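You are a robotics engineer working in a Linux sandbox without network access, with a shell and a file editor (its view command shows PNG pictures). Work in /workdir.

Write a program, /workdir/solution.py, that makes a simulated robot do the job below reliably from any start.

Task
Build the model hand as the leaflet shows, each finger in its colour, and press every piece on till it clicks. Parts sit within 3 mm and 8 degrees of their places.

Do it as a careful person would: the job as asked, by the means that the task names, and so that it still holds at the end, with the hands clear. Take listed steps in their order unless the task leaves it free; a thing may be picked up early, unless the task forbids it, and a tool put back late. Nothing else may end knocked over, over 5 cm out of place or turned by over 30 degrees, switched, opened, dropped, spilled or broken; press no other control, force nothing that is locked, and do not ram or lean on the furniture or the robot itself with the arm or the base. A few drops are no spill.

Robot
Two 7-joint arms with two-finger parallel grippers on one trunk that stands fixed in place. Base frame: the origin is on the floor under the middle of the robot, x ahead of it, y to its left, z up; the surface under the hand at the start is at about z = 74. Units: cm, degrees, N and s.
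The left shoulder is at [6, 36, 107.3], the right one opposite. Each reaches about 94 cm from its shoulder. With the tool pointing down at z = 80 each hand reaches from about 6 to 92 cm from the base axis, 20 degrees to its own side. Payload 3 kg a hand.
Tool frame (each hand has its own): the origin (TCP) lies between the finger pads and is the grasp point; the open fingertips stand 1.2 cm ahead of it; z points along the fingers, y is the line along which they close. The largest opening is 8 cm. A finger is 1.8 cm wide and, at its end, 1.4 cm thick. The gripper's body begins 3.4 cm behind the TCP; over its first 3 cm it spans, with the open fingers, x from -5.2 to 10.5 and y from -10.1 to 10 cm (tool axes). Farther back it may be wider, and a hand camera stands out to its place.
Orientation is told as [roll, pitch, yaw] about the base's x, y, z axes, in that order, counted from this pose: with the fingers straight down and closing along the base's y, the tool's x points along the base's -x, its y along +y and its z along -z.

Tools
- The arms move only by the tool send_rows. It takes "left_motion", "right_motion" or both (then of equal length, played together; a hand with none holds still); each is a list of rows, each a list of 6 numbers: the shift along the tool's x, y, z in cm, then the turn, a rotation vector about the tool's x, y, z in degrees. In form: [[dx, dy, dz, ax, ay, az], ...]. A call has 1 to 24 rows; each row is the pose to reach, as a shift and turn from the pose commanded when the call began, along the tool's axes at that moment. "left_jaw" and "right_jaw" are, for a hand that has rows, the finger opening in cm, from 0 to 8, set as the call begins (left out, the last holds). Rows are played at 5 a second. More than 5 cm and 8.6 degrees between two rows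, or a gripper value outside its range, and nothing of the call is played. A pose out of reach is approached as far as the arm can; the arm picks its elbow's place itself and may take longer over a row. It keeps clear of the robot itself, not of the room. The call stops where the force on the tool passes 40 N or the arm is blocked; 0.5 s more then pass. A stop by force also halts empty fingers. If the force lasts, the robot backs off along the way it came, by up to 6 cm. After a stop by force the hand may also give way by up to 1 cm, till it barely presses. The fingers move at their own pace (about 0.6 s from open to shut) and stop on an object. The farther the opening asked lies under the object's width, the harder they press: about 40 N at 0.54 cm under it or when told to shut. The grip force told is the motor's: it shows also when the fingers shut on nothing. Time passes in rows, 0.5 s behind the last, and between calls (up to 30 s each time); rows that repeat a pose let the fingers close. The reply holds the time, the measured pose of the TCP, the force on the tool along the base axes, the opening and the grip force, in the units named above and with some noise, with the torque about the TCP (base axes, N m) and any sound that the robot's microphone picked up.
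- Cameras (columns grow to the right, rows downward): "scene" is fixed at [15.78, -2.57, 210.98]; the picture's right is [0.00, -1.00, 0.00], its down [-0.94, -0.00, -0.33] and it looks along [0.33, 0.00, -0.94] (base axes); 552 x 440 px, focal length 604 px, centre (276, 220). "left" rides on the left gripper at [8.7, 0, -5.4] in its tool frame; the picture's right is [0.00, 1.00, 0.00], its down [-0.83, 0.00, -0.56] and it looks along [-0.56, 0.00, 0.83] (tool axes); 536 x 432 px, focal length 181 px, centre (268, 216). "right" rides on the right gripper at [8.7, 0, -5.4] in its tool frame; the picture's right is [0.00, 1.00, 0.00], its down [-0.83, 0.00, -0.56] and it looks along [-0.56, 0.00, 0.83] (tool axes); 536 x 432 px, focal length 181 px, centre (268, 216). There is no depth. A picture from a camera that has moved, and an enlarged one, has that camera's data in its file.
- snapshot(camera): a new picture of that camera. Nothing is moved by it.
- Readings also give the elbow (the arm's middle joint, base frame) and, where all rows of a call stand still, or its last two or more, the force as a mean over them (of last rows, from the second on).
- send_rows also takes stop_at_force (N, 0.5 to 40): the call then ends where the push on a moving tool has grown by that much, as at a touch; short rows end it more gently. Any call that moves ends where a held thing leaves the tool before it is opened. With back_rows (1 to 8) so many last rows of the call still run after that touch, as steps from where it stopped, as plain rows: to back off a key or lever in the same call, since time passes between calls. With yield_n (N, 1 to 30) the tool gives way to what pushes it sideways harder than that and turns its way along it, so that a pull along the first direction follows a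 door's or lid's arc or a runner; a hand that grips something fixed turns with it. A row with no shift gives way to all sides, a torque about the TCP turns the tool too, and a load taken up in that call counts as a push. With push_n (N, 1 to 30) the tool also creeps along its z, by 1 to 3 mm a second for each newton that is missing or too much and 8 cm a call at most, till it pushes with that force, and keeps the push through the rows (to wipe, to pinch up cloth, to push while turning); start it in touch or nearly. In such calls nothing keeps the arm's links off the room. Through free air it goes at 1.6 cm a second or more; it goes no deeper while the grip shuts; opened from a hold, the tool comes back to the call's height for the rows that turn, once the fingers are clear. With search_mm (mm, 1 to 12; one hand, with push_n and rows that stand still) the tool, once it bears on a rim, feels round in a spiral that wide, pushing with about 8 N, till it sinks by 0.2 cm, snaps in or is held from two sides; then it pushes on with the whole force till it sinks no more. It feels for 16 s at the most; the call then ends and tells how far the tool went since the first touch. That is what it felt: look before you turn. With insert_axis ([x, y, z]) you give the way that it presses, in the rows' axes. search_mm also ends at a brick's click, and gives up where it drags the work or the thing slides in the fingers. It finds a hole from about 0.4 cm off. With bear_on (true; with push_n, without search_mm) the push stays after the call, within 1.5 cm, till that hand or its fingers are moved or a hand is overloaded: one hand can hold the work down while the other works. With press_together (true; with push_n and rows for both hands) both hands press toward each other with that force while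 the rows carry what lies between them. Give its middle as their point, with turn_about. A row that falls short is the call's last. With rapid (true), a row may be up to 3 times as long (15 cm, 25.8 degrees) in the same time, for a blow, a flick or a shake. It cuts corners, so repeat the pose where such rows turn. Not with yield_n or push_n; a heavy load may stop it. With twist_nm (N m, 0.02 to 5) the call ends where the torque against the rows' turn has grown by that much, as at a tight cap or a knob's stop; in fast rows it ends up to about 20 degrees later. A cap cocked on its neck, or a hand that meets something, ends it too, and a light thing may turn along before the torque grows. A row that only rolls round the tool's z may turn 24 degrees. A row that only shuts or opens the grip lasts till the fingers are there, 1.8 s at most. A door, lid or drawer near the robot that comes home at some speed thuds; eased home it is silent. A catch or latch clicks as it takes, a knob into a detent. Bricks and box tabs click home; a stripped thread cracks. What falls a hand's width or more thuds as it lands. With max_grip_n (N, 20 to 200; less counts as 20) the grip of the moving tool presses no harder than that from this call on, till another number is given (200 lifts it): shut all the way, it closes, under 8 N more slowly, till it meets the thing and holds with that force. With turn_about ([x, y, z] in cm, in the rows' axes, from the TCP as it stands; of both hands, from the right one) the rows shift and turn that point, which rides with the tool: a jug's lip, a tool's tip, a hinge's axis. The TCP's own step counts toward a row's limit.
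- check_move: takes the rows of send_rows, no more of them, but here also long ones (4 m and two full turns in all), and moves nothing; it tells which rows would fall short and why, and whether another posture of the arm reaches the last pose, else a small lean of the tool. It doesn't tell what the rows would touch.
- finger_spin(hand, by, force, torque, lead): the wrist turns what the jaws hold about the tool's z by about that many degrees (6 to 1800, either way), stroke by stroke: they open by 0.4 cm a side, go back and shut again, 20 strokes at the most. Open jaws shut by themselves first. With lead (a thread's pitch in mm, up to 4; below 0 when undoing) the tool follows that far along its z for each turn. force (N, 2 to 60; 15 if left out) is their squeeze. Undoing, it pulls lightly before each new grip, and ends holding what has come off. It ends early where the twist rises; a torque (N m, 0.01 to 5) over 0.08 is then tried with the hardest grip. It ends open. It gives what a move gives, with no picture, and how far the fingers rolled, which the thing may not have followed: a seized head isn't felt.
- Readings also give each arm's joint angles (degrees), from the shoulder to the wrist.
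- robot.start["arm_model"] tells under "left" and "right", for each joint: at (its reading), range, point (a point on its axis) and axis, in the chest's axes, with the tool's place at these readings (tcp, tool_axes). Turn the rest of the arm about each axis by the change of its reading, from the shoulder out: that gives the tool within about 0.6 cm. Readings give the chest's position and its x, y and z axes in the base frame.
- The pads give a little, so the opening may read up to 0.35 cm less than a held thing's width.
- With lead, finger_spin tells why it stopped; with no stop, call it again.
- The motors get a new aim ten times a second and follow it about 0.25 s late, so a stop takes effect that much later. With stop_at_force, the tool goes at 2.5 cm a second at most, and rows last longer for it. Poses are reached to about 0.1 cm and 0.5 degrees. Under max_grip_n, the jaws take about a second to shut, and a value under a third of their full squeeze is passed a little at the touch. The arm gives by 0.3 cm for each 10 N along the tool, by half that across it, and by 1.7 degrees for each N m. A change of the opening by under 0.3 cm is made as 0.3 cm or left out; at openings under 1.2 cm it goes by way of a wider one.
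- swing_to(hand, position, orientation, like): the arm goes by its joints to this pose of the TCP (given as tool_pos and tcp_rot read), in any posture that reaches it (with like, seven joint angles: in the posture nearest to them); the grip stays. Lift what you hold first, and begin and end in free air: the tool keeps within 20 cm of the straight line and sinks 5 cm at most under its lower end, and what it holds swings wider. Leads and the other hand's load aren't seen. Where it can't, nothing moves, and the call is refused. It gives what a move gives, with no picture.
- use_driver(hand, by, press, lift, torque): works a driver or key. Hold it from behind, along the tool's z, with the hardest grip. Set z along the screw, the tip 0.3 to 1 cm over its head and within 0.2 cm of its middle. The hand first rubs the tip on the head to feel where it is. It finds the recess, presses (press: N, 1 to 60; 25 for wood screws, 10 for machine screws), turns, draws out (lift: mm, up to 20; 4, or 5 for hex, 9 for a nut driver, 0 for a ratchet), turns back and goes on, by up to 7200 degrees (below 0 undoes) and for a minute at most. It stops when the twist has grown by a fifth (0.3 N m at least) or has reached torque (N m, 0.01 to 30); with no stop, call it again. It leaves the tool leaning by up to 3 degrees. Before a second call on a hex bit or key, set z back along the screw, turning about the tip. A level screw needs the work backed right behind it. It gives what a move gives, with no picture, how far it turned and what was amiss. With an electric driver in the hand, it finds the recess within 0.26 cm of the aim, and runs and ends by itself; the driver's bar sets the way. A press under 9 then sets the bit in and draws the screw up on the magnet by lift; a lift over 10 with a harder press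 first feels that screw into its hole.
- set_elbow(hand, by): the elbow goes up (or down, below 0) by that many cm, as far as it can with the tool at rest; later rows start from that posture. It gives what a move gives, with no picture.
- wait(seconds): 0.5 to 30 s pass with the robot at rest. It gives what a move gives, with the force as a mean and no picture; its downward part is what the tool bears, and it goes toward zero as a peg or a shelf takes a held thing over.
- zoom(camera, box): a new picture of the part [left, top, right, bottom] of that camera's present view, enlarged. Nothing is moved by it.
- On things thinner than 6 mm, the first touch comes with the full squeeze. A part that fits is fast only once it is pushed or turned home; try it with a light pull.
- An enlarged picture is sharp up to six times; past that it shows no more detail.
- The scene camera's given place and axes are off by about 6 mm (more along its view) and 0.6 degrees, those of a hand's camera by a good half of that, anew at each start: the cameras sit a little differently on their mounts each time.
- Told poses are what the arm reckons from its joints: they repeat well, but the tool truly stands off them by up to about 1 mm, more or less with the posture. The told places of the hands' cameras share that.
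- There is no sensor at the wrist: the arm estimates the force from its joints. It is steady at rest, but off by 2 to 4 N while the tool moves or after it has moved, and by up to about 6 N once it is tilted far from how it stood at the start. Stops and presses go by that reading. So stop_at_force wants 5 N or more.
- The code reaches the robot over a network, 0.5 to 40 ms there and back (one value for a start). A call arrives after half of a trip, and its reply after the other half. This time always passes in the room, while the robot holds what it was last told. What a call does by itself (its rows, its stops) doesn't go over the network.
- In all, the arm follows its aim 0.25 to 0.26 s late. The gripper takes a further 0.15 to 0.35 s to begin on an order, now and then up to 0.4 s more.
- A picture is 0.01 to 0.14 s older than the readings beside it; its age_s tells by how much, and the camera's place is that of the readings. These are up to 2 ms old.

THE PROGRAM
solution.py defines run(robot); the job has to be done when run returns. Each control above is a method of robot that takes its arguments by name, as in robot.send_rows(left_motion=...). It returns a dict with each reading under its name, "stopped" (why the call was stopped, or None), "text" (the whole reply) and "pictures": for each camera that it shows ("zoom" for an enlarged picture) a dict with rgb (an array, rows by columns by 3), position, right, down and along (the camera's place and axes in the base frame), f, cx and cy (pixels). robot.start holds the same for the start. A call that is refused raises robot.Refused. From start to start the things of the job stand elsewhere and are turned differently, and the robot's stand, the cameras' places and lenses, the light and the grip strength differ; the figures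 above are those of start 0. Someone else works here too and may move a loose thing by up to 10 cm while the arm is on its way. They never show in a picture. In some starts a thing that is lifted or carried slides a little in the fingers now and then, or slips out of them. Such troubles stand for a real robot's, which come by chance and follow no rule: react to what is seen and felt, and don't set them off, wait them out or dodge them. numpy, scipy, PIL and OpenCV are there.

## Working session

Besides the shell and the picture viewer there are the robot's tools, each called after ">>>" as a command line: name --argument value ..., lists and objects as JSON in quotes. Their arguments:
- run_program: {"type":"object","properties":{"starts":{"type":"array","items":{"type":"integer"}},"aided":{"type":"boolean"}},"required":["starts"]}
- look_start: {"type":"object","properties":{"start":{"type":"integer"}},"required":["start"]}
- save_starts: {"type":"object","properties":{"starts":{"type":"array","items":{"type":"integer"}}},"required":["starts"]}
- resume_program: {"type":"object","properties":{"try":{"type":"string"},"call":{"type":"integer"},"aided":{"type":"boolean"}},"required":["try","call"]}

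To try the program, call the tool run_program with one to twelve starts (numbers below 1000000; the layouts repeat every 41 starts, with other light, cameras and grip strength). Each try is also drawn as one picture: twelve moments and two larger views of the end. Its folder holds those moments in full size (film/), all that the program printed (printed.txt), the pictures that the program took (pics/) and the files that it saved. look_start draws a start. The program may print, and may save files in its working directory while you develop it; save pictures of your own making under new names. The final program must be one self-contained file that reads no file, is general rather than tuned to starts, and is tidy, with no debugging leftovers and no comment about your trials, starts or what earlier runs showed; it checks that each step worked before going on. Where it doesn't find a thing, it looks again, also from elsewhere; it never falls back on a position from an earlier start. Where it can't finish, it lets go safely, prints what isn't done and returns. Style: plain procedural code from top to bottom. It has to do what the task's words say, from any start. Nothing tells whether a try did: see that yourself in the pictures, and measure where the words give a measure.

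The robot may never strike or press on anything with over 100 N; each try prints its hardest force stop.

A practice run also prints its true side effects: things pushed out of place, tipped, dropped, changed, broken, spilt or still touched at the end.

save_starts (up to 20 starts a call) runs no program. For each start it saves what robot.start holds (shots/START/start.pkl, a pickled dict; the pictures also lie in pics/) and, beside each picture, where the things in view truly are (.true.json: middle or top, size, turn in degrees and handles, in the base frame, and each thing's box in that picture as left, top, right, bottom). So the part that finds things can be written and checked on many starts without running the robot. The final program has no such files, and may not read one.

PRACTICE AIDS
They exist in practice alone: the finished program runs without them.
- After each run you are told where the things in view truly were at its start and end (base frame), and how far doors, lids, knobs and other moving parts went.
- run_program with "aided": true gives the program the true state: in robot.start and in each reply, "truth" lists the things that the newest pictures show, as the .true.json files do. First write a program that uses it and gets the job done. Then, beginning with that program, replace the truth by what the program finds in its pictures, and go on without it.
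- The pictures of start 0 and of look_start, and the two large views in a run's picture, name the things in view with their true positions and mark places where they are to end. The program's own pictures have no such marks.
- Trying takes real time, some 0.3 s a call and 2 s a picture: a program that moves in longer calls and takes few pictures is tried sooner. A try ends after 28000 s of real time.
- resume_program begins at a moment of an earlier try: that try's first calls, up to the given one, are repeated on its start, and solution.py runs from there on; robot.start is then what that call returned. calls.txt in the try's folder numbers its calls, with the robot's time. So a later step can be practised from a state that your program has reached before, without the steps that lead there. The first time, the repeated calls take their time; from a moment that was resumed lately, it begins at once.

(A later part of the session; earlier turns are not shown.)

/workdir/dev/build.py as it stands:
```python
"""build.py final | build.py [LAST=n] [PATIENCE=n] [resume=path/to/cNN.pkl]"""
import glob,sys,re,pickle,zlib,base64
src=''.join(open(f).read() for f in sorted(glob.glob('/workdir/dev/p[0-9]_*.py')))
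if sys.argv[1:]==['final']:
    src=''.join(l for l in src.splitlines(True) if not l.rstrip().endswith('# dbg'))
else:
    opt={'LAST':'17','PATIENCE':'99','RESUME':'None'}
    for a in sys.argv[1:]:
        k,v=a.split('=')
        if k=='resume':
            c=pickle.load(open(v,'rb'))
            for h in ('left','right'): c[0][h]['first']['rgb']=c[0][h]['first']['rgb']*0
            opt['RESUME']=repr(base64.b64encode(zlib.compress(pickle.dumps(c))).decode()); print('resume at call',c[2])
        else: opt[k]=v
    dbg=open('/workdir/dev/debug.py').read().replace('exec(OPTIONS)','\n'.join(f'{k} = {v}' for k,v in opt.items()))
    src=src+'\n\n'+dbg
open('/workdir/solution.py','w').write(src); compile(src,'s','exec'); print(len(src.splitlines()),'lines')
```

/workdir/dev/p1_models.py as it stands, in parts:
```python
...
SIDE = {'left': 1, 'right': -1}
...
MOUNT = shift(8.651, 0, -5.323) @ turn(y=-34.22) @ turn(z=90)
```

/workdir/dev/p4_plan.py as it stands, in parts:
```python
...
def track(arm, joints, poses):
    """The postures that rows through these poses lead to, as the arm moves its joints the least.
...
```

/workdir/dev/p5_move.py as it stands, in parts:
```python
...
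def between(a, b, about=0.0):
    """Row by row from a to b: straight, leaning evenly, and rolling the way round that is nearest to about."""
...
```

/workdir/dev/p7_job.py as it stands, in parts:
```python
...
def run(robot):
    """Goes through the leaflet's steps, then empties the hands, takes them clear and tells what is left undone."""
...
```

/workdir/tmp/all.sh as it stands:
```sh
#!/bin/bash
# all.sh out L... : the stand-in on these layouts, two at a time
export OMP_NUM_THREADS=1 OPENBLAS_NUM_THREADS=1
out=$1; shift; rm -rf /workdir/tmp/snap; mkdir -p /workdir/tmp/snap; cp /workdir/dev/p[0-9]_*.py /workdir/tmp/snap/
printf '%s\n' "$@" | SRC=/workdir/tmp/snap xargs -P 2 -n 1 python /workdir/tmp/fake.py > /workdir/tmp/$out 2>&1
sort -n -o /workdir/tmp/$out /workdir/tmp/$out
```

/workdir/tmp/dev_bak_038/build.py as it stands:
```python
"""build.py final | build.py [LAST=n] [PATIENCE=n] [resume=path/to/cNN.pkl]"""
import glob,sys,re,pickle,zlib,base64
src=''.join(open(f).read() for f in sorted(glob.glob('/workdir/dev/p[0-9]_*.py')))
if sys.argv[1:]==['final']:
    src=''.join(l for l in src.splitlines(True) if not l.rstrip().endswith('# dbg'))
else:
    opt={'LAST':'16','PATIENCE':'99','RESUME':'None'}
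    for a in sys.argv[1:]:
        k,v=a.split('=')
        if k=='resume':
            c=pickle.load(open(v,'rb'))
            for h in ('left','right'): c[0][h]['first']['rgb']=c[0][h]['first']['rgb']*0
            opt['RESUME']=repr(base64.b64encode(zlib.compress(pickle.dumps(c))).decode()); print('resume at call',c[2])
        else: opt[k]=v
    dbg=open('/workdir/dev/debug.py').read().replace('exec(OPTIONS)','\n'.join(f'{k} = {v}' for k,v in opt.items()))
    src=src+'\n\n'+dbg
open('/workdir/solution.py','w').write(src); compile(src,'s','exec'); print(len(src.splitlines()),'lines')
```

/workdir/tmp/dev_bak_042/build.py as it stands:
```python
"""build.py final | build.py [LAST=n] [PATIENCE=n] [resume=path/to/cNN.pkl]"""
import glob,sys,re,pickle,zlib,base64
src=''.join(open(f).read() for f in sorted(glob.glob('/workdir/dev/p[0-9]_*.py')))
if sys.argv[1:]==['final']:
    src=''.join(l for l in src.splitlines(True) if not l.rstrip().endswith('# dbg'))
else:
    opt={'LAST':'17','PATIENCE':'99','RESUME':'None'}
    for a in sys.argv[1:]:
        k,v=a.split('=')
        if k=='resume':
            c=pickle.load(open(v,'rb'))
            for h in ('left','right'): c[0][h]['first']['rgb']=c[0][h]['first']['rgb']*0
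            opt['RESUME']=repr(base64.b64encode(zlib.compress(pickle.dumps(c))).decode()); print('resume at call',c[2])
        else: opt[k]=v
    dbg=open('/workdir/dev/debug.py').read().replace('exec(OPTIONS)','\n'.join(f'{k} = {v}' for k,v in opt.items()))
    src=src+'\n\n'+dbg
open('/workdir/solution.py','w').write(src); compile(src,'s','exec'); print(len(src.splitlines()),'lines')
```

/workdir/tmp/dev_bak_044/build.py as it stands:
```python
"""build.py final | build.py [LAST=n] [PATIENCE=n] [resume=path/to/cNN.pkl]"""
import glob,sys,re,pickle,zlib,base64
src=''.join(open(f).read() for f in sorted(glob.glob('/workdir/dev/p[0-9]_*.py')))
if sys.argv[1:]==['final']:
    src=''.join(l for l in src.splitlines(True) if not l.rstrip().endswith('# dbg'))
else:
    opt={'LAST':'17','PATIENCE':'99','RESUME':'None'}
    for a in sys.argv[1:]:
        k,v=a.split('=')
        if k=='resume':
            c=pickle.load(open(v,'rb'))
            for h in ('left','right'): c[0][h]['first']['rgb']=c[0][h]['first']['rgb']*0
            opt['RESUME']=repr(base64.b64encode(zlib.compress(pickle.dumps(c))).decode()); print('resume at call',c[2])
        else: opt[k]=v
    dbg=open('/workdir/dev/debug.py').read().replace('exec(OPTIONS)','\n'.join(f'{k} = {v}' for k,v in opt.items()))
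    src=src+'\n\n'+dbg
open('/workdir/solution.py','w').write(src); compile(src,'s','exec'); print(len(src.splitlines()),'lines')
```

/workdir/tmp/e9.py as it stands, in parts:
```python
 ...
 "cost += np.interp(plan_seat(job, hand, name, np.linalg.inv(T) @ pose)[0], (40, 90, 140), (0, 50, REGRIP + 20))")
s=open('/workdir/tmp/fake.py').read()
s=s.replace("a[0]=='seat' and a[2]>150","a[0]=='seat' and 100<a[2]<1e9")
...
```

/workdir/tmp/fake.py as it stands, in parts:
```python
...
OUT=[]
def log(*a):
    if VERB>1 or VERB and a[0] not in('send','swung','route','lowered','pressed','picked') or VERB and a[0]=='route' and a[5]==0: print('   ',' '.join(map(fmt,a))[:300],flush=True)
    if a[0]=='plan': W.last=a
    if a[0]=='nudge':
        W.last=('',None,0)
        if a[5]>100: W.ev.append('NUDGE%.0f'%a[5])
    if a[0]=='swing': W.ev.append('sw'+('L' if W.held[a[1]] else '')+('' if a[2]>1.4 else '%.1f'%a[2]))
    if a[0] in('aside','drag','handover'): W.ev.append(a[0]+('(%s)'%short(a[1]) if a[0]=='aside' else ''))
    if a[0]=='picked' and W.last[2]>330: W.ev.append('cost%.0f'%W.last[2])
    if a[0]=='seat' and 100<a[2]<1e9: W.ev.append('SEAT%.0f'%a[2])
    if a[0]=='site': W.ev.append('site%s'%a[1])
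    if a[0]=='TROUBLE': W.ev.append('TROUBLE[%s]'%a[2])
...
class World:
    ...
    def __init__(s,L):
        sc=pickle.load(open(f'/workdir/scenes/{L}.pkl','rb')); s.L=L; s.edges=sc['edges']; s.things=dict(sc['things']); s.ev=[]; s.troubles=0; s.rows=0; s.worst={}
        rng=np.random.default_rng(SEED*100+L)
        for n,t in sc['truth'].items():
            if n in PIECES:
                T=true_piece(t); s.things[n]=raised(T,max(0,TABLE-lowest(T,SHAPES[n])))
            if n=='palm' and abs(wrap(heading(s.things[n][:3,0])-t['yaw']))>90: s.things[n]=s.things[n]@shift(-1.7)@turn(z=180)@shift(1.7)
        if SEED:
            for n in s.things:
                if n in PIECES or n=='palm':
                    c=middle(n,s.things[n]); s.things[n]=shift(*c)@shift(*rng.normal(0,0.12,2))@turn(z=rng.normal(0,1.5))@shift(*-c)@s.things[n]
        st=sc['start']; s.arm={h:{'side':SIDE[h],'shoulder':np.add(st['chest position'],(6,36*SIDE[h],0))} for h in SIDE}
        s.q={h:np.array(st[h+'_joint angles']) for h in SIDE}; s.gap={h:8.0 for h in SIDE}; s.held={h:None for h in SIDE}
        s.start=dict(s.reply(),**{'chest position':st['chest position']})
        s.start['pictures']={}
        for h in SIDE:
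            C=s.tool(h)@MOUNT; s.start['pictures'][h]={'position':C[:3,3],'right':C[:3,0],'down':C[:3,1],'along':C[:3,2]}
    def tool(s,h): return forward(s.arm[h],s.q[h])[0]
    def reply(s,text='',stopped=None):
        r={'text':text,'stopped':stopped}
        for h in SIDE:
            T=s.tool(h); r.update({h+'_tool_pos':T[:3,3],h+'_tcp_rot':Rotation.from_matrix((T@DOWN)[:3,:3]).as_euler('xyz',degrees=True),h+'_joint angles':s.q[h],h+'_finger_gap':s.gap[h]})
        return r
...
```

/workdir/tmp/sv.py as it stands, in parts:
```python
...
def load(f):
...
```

View /workdir/tmp/a.png

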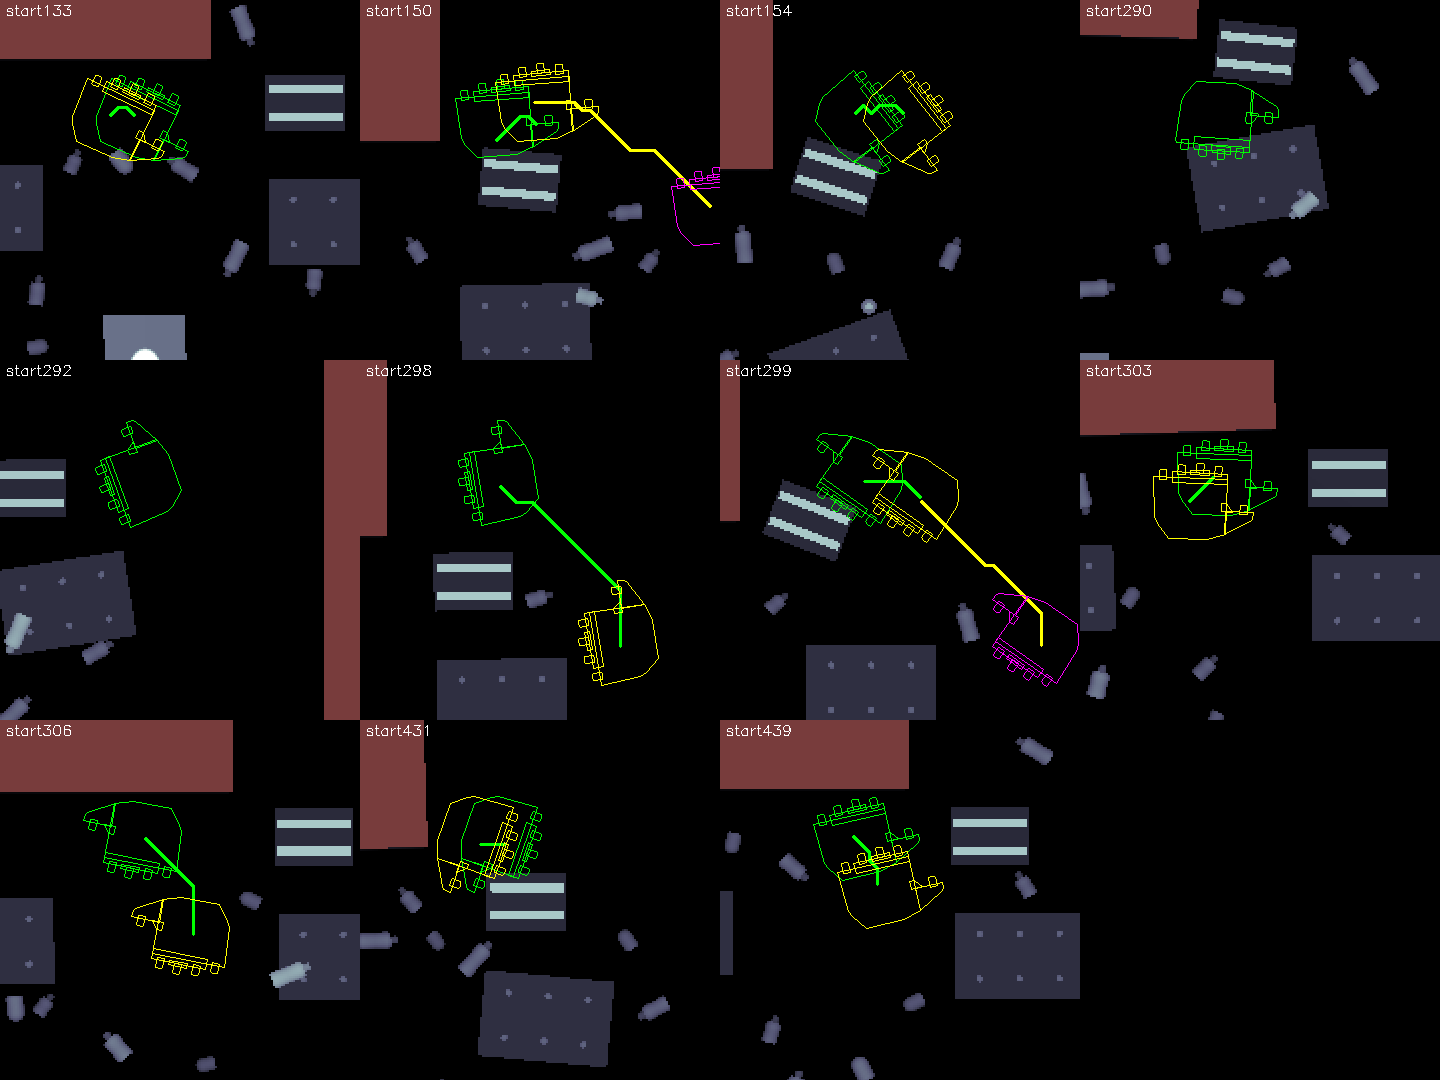

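```bash
cd /workdir; sed -i "s/    if a\[0\]=='swing': W.ev/    if a[0]=='tight': W.ev.append('TIGHT%.1f'%a[2])\n    if a[0]=='swing': W.ev/" tmp/fake.py; sed -i "s/a\[0\]=='route' and a\[5\]==0/a[0]=='route' and a[5]<1/" tmp/fake.py; cat > tmp/st.py <<'E'
import sys
args=sys.argv[1:]; sys.argv=['x']
exec(open('/workdir/tmp/fake.py').read())
import io,contextlib
rng=np.random.default_rng(int(args[0]))
files=sorted(glob.glob('/workdir/shots/*/start.pkl'))
def place_stand(job): pass
STOP=1
for k in range(int(args[1])):
    f=files[rng.integers(len(files))] if int(args[0]) else files[k]; st=pickle.load(open(f,'rb')); L=int(f.split('/')[-2])%41
    W=World(L); OUT.clear()
    for h in SIDE: W.q[h]=np.array(st[h+'_joint angles'])
    if int(args[0]):
        while True:
            yl=rng.uniform(2,min(50,W.edges['left']-11)); yr=rng.uniform(-45,3)
            if 28<yl-yr<65: break
        for h,y in (('left',yl),('right',yr)):
            T=W.tool(h); G=T.copy(); G[:3,3]=rng.uniform(37,69),y,rng.uniform(97,111)
            qs=track(W.arm[h],W.q[h],between(T,G)); W.q[h]=qs[-1]
    W.start.update(W.reply())
    for h in SIDE:
        C=W.tool(h)@MOUNT; W.start['pictures'][h]={'position':C[:3,3],'right':C[:3,0],'down':C[:3,1],'along':C[:3,2]}
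    p=[W.tool(h)[:3,3].round() for h in SIDE]; t0=time.time()
    try:
        with contextlib.redirect_stdout(io.StringIO()): run(W)
    except SystemExit: OUT.append('GAVE UP')
    if OUT+W.ev: print(f.split('/')[-2],p,'wall %.0f'%W.edges['left'],'%.0fs'%(time.time()-t0),OUT+W.ev,flush=True)
print('done')
E
export OMP_NUM_THREADS=1; (python tmp/st.py 0 64 > tmp/s0.txt 2>&1 &); python tmp/st.py 1 120 > tmp/s1.txt 2>&1; cat tmp/s0.txt; cat tmp/s1.txt | cut -c1-220
```

```text
115 [array([ 44.,  29., 106.]), array([ 59., -24., 101.])] wall 63 1s ['stand:sw']
117 [array([ 41.,  31., 108.]), array([ 57., -14., 104.])] wall 68 1s ['stand:sw']
16 [array([ 49.,  17., 109.]), array([ 51., -19., 106.])] wall 54 1s ['stand:sw']
25 [array([ 47.,  21., 105.]), array([ 52., -24., 105.])] wall 53 1s ['stand:sw']
26 [array([ 45.,  34., 103.]), array([ 64., -12., 100.])] wall 63 1s ['stand:sw']
29 [array([ 49.,  17., 103.]), array([ 60., -19., 109.])] wall 54 1s ['stand:sw']
39 [array([ 50.,  11., 104.]), array([ 45., -28., 109.])] wall 53 1s ['stand:sw']
41 [array([ 49.,  17., 105.]), array([ 59., -31., 108.])] wall 58 1s ['stand:sw']
done
18 [array([ 38.,  19., 108.]), array([ 54., -19., 102.])] wall 54 1s ['stand:sw']
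113 [array([ 42.,  28., 111.]), array([ 54., -32.,  99.])] wall 63 1s ['stand:sw']
8 [array([ 43.,  33., 108.]), array([43., -7., 98.])] wall 58 1s ['stand:sw']
39 [array([ 46.,  31., 100.]), array([ 57.,  -5., 108.])] wall 53 1s ['stand:sw']
28 [array([ 38.,  19., 106.]), array([ 66., -17., 109.])] wall 54 1s ['stand:sw']
113 [array([ 48.,  32., 105.]), array([ 43.,  -6., 111.])] wall 63 1s ['stand:sw']
105 [array([ 41.,  19., 100.]), array([ 55., -22., 102.])] wall 58 1s ['stand:sw']
104 [array([ 38.,  28., 103.]), array([ 59., -16.,  99.])] wall 53 1s ['stand:sw']
34 [array([ 40.,   7., 106.]), array([ 57., -23.,  97.])] wall 53 1s ['stand:sw']
37 [array([ 48.,  31., 108.]), array([39.,  0., 99.])] wall 58 1s ['stand:sw']
39 [array([39., 28., 98.]), array([ 44., -17.,  99.])] wall 53 1s ['stand:sw']
14 [array([ 43.,  23., 104.]), array([ 49., -30., 106.])] wall 53 1s ['stand:sw']
116 [array([ 43.,  35., 104.]), array([ 49.,   2., 106.])] wall 53 1s ['stand:sw']
5 [array([ 46.,  21., 110.]), array([ 68., -32., 106.])] wall 53 1s ['stand:sw']
107 [array([ 50.,  29., 107.]), array([ 47., -24., 104.])] wall 53 1s ['stand:sw']
19 [array([ 42.,  18., 101.]), array([ 50., -19., 104.])] wall 53 1s ['stand:sw']
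1 [array([ 51.,  36., 110.]), array([ 64., -18., 100.])] wall 63 1s ['stand:sw']
116 [array([ 41.,  39., 108.]), array([ 59.,  -3., 103.])] wall 53 1s ['stand:sw']
41 [array([ 51.,  21., 105.]), array([ 53., -19., 103.])] wall 58 1s ['stand:sw']
31 [array([44., 33., 99.]), array([ 39., -28.,  98.])] wall 63 1s ['stand:sw']
21 [array([ 49.,  19., 109.]), array([ 66., -19., 106.])] wall 63 1s ['stand:sw']
9 [array([ 40.,   9., 106.]), array([ 49., -28., 105.])] wall 53 1s ['stand:sw']
111 [array([ 37.,  37., 100.]), array([ 61., -24.,  99.])] wall 54 1s ['stand:sw']
5 [array([ 42.,  30., 109.]), array([ 51.,  -4., 101.])] wall 53 1s ['stand:sw']
5 [array([ 40.,  42., 101.]), array([60.,  1., 97.])] wall 53 1s ['stand:HIT limb -0.1  survey/travel/follow']
2 [array([ 47.,  32., 102.]), array([ 42., -27.,  98.])] wall 54 1s ['stand:sw']
31 [array([ 39.,  32., 106.]), array([ 61., -17.,  99.])] wall 63 1s ['stand:sw']
2 [array([38., 38., 97.]), array([ 47.,  -2., 110.])] wall 54 1s ['stand:sw']
12 [array([ 45.,  38., 111.]), array([ 50., -23., 100.])] wall 58 1s ['stand:sw']
100 [array([ 39.,  38., 110.]), array([ 67., -21., 104.])] wall 54 1s ['stand:sw']
100 [array([ 41.,  16., 108.]), array([ 56., -43., 100.])] wall 54 1s ['stand:sw']
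40 [array([ 41.,  11., 104.]), array([ 59., -29., 102.])] wall 53 1s ['stand:sw']
119 [array([41., 27., 99.]), array([ 68., -13., 108.])] wall 58 1s ['stand:sw']
done
```

```bash
cd /workdir; SEED=5 bash tmp/all.sh o7.txt 3 12 21 38 27 31; cut -c1-330 tmp/o7.txt
```

```text
3 built 15 65s | stand:site[39.  0.] | palm:drag,handover,sw | rt:aside(rt) | ok:aside(ok) | yk:sw,aside(yk),swL | ym:sw | gm:sw,sw | bm:cost430,aside(bm) | ot:aside(ot),swL | gt:sw | bt:sw | last check:NUDGE141,NUDGE139
12 built 15 49s | stand:site[48.  0.] | palm:drag,drag,handover | rt:aside(rt),swL | ok:sw | yk:sw,sw,aside(yk) | gm:aside(gm) | gt:sw | bt:aside(bt) | last check:sw
21 built 15 63s | stand:site[39.  0.] | palm:drag,handover | yk:cost343,aside(yk) | om:aside(om) | ym:aside(ym) | gm:sw,aside(gm) | ot:aside(ot) | bt:sw | last check:NUDGE141,sw,NUDGE139
27 built 15 42s | stand:site[48. -6.] | palm:drag,cost375,handover,aside(palm),handover | rk:aside(rk),swL | rt:aside(rt),swL,swL | yt:aside(yt),swL0.8 | last check:sw
31 built 15 84s | stand:site[39. -2.] | palm:handover | rt:sw,aside(rt) | yk:cost458,aside(yk) | gk:sw,aside(gk) | ym:aside(ym) | gm:aside(gm) | ot:aside(ot),swL | bt:sw,sw
38 built 15 56s | stand:site[48.  4.] | palm:handover | rk:sw | rt:sw,cost341 | ok:aside(ok) | om:aside(om) | bm:cost334,aside(bm) | ot:aside(ot) | yt:sw,sw | gt:sw
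```

```bash
cd /workdir; python dev/build.py
```

```text
2054 lines
```

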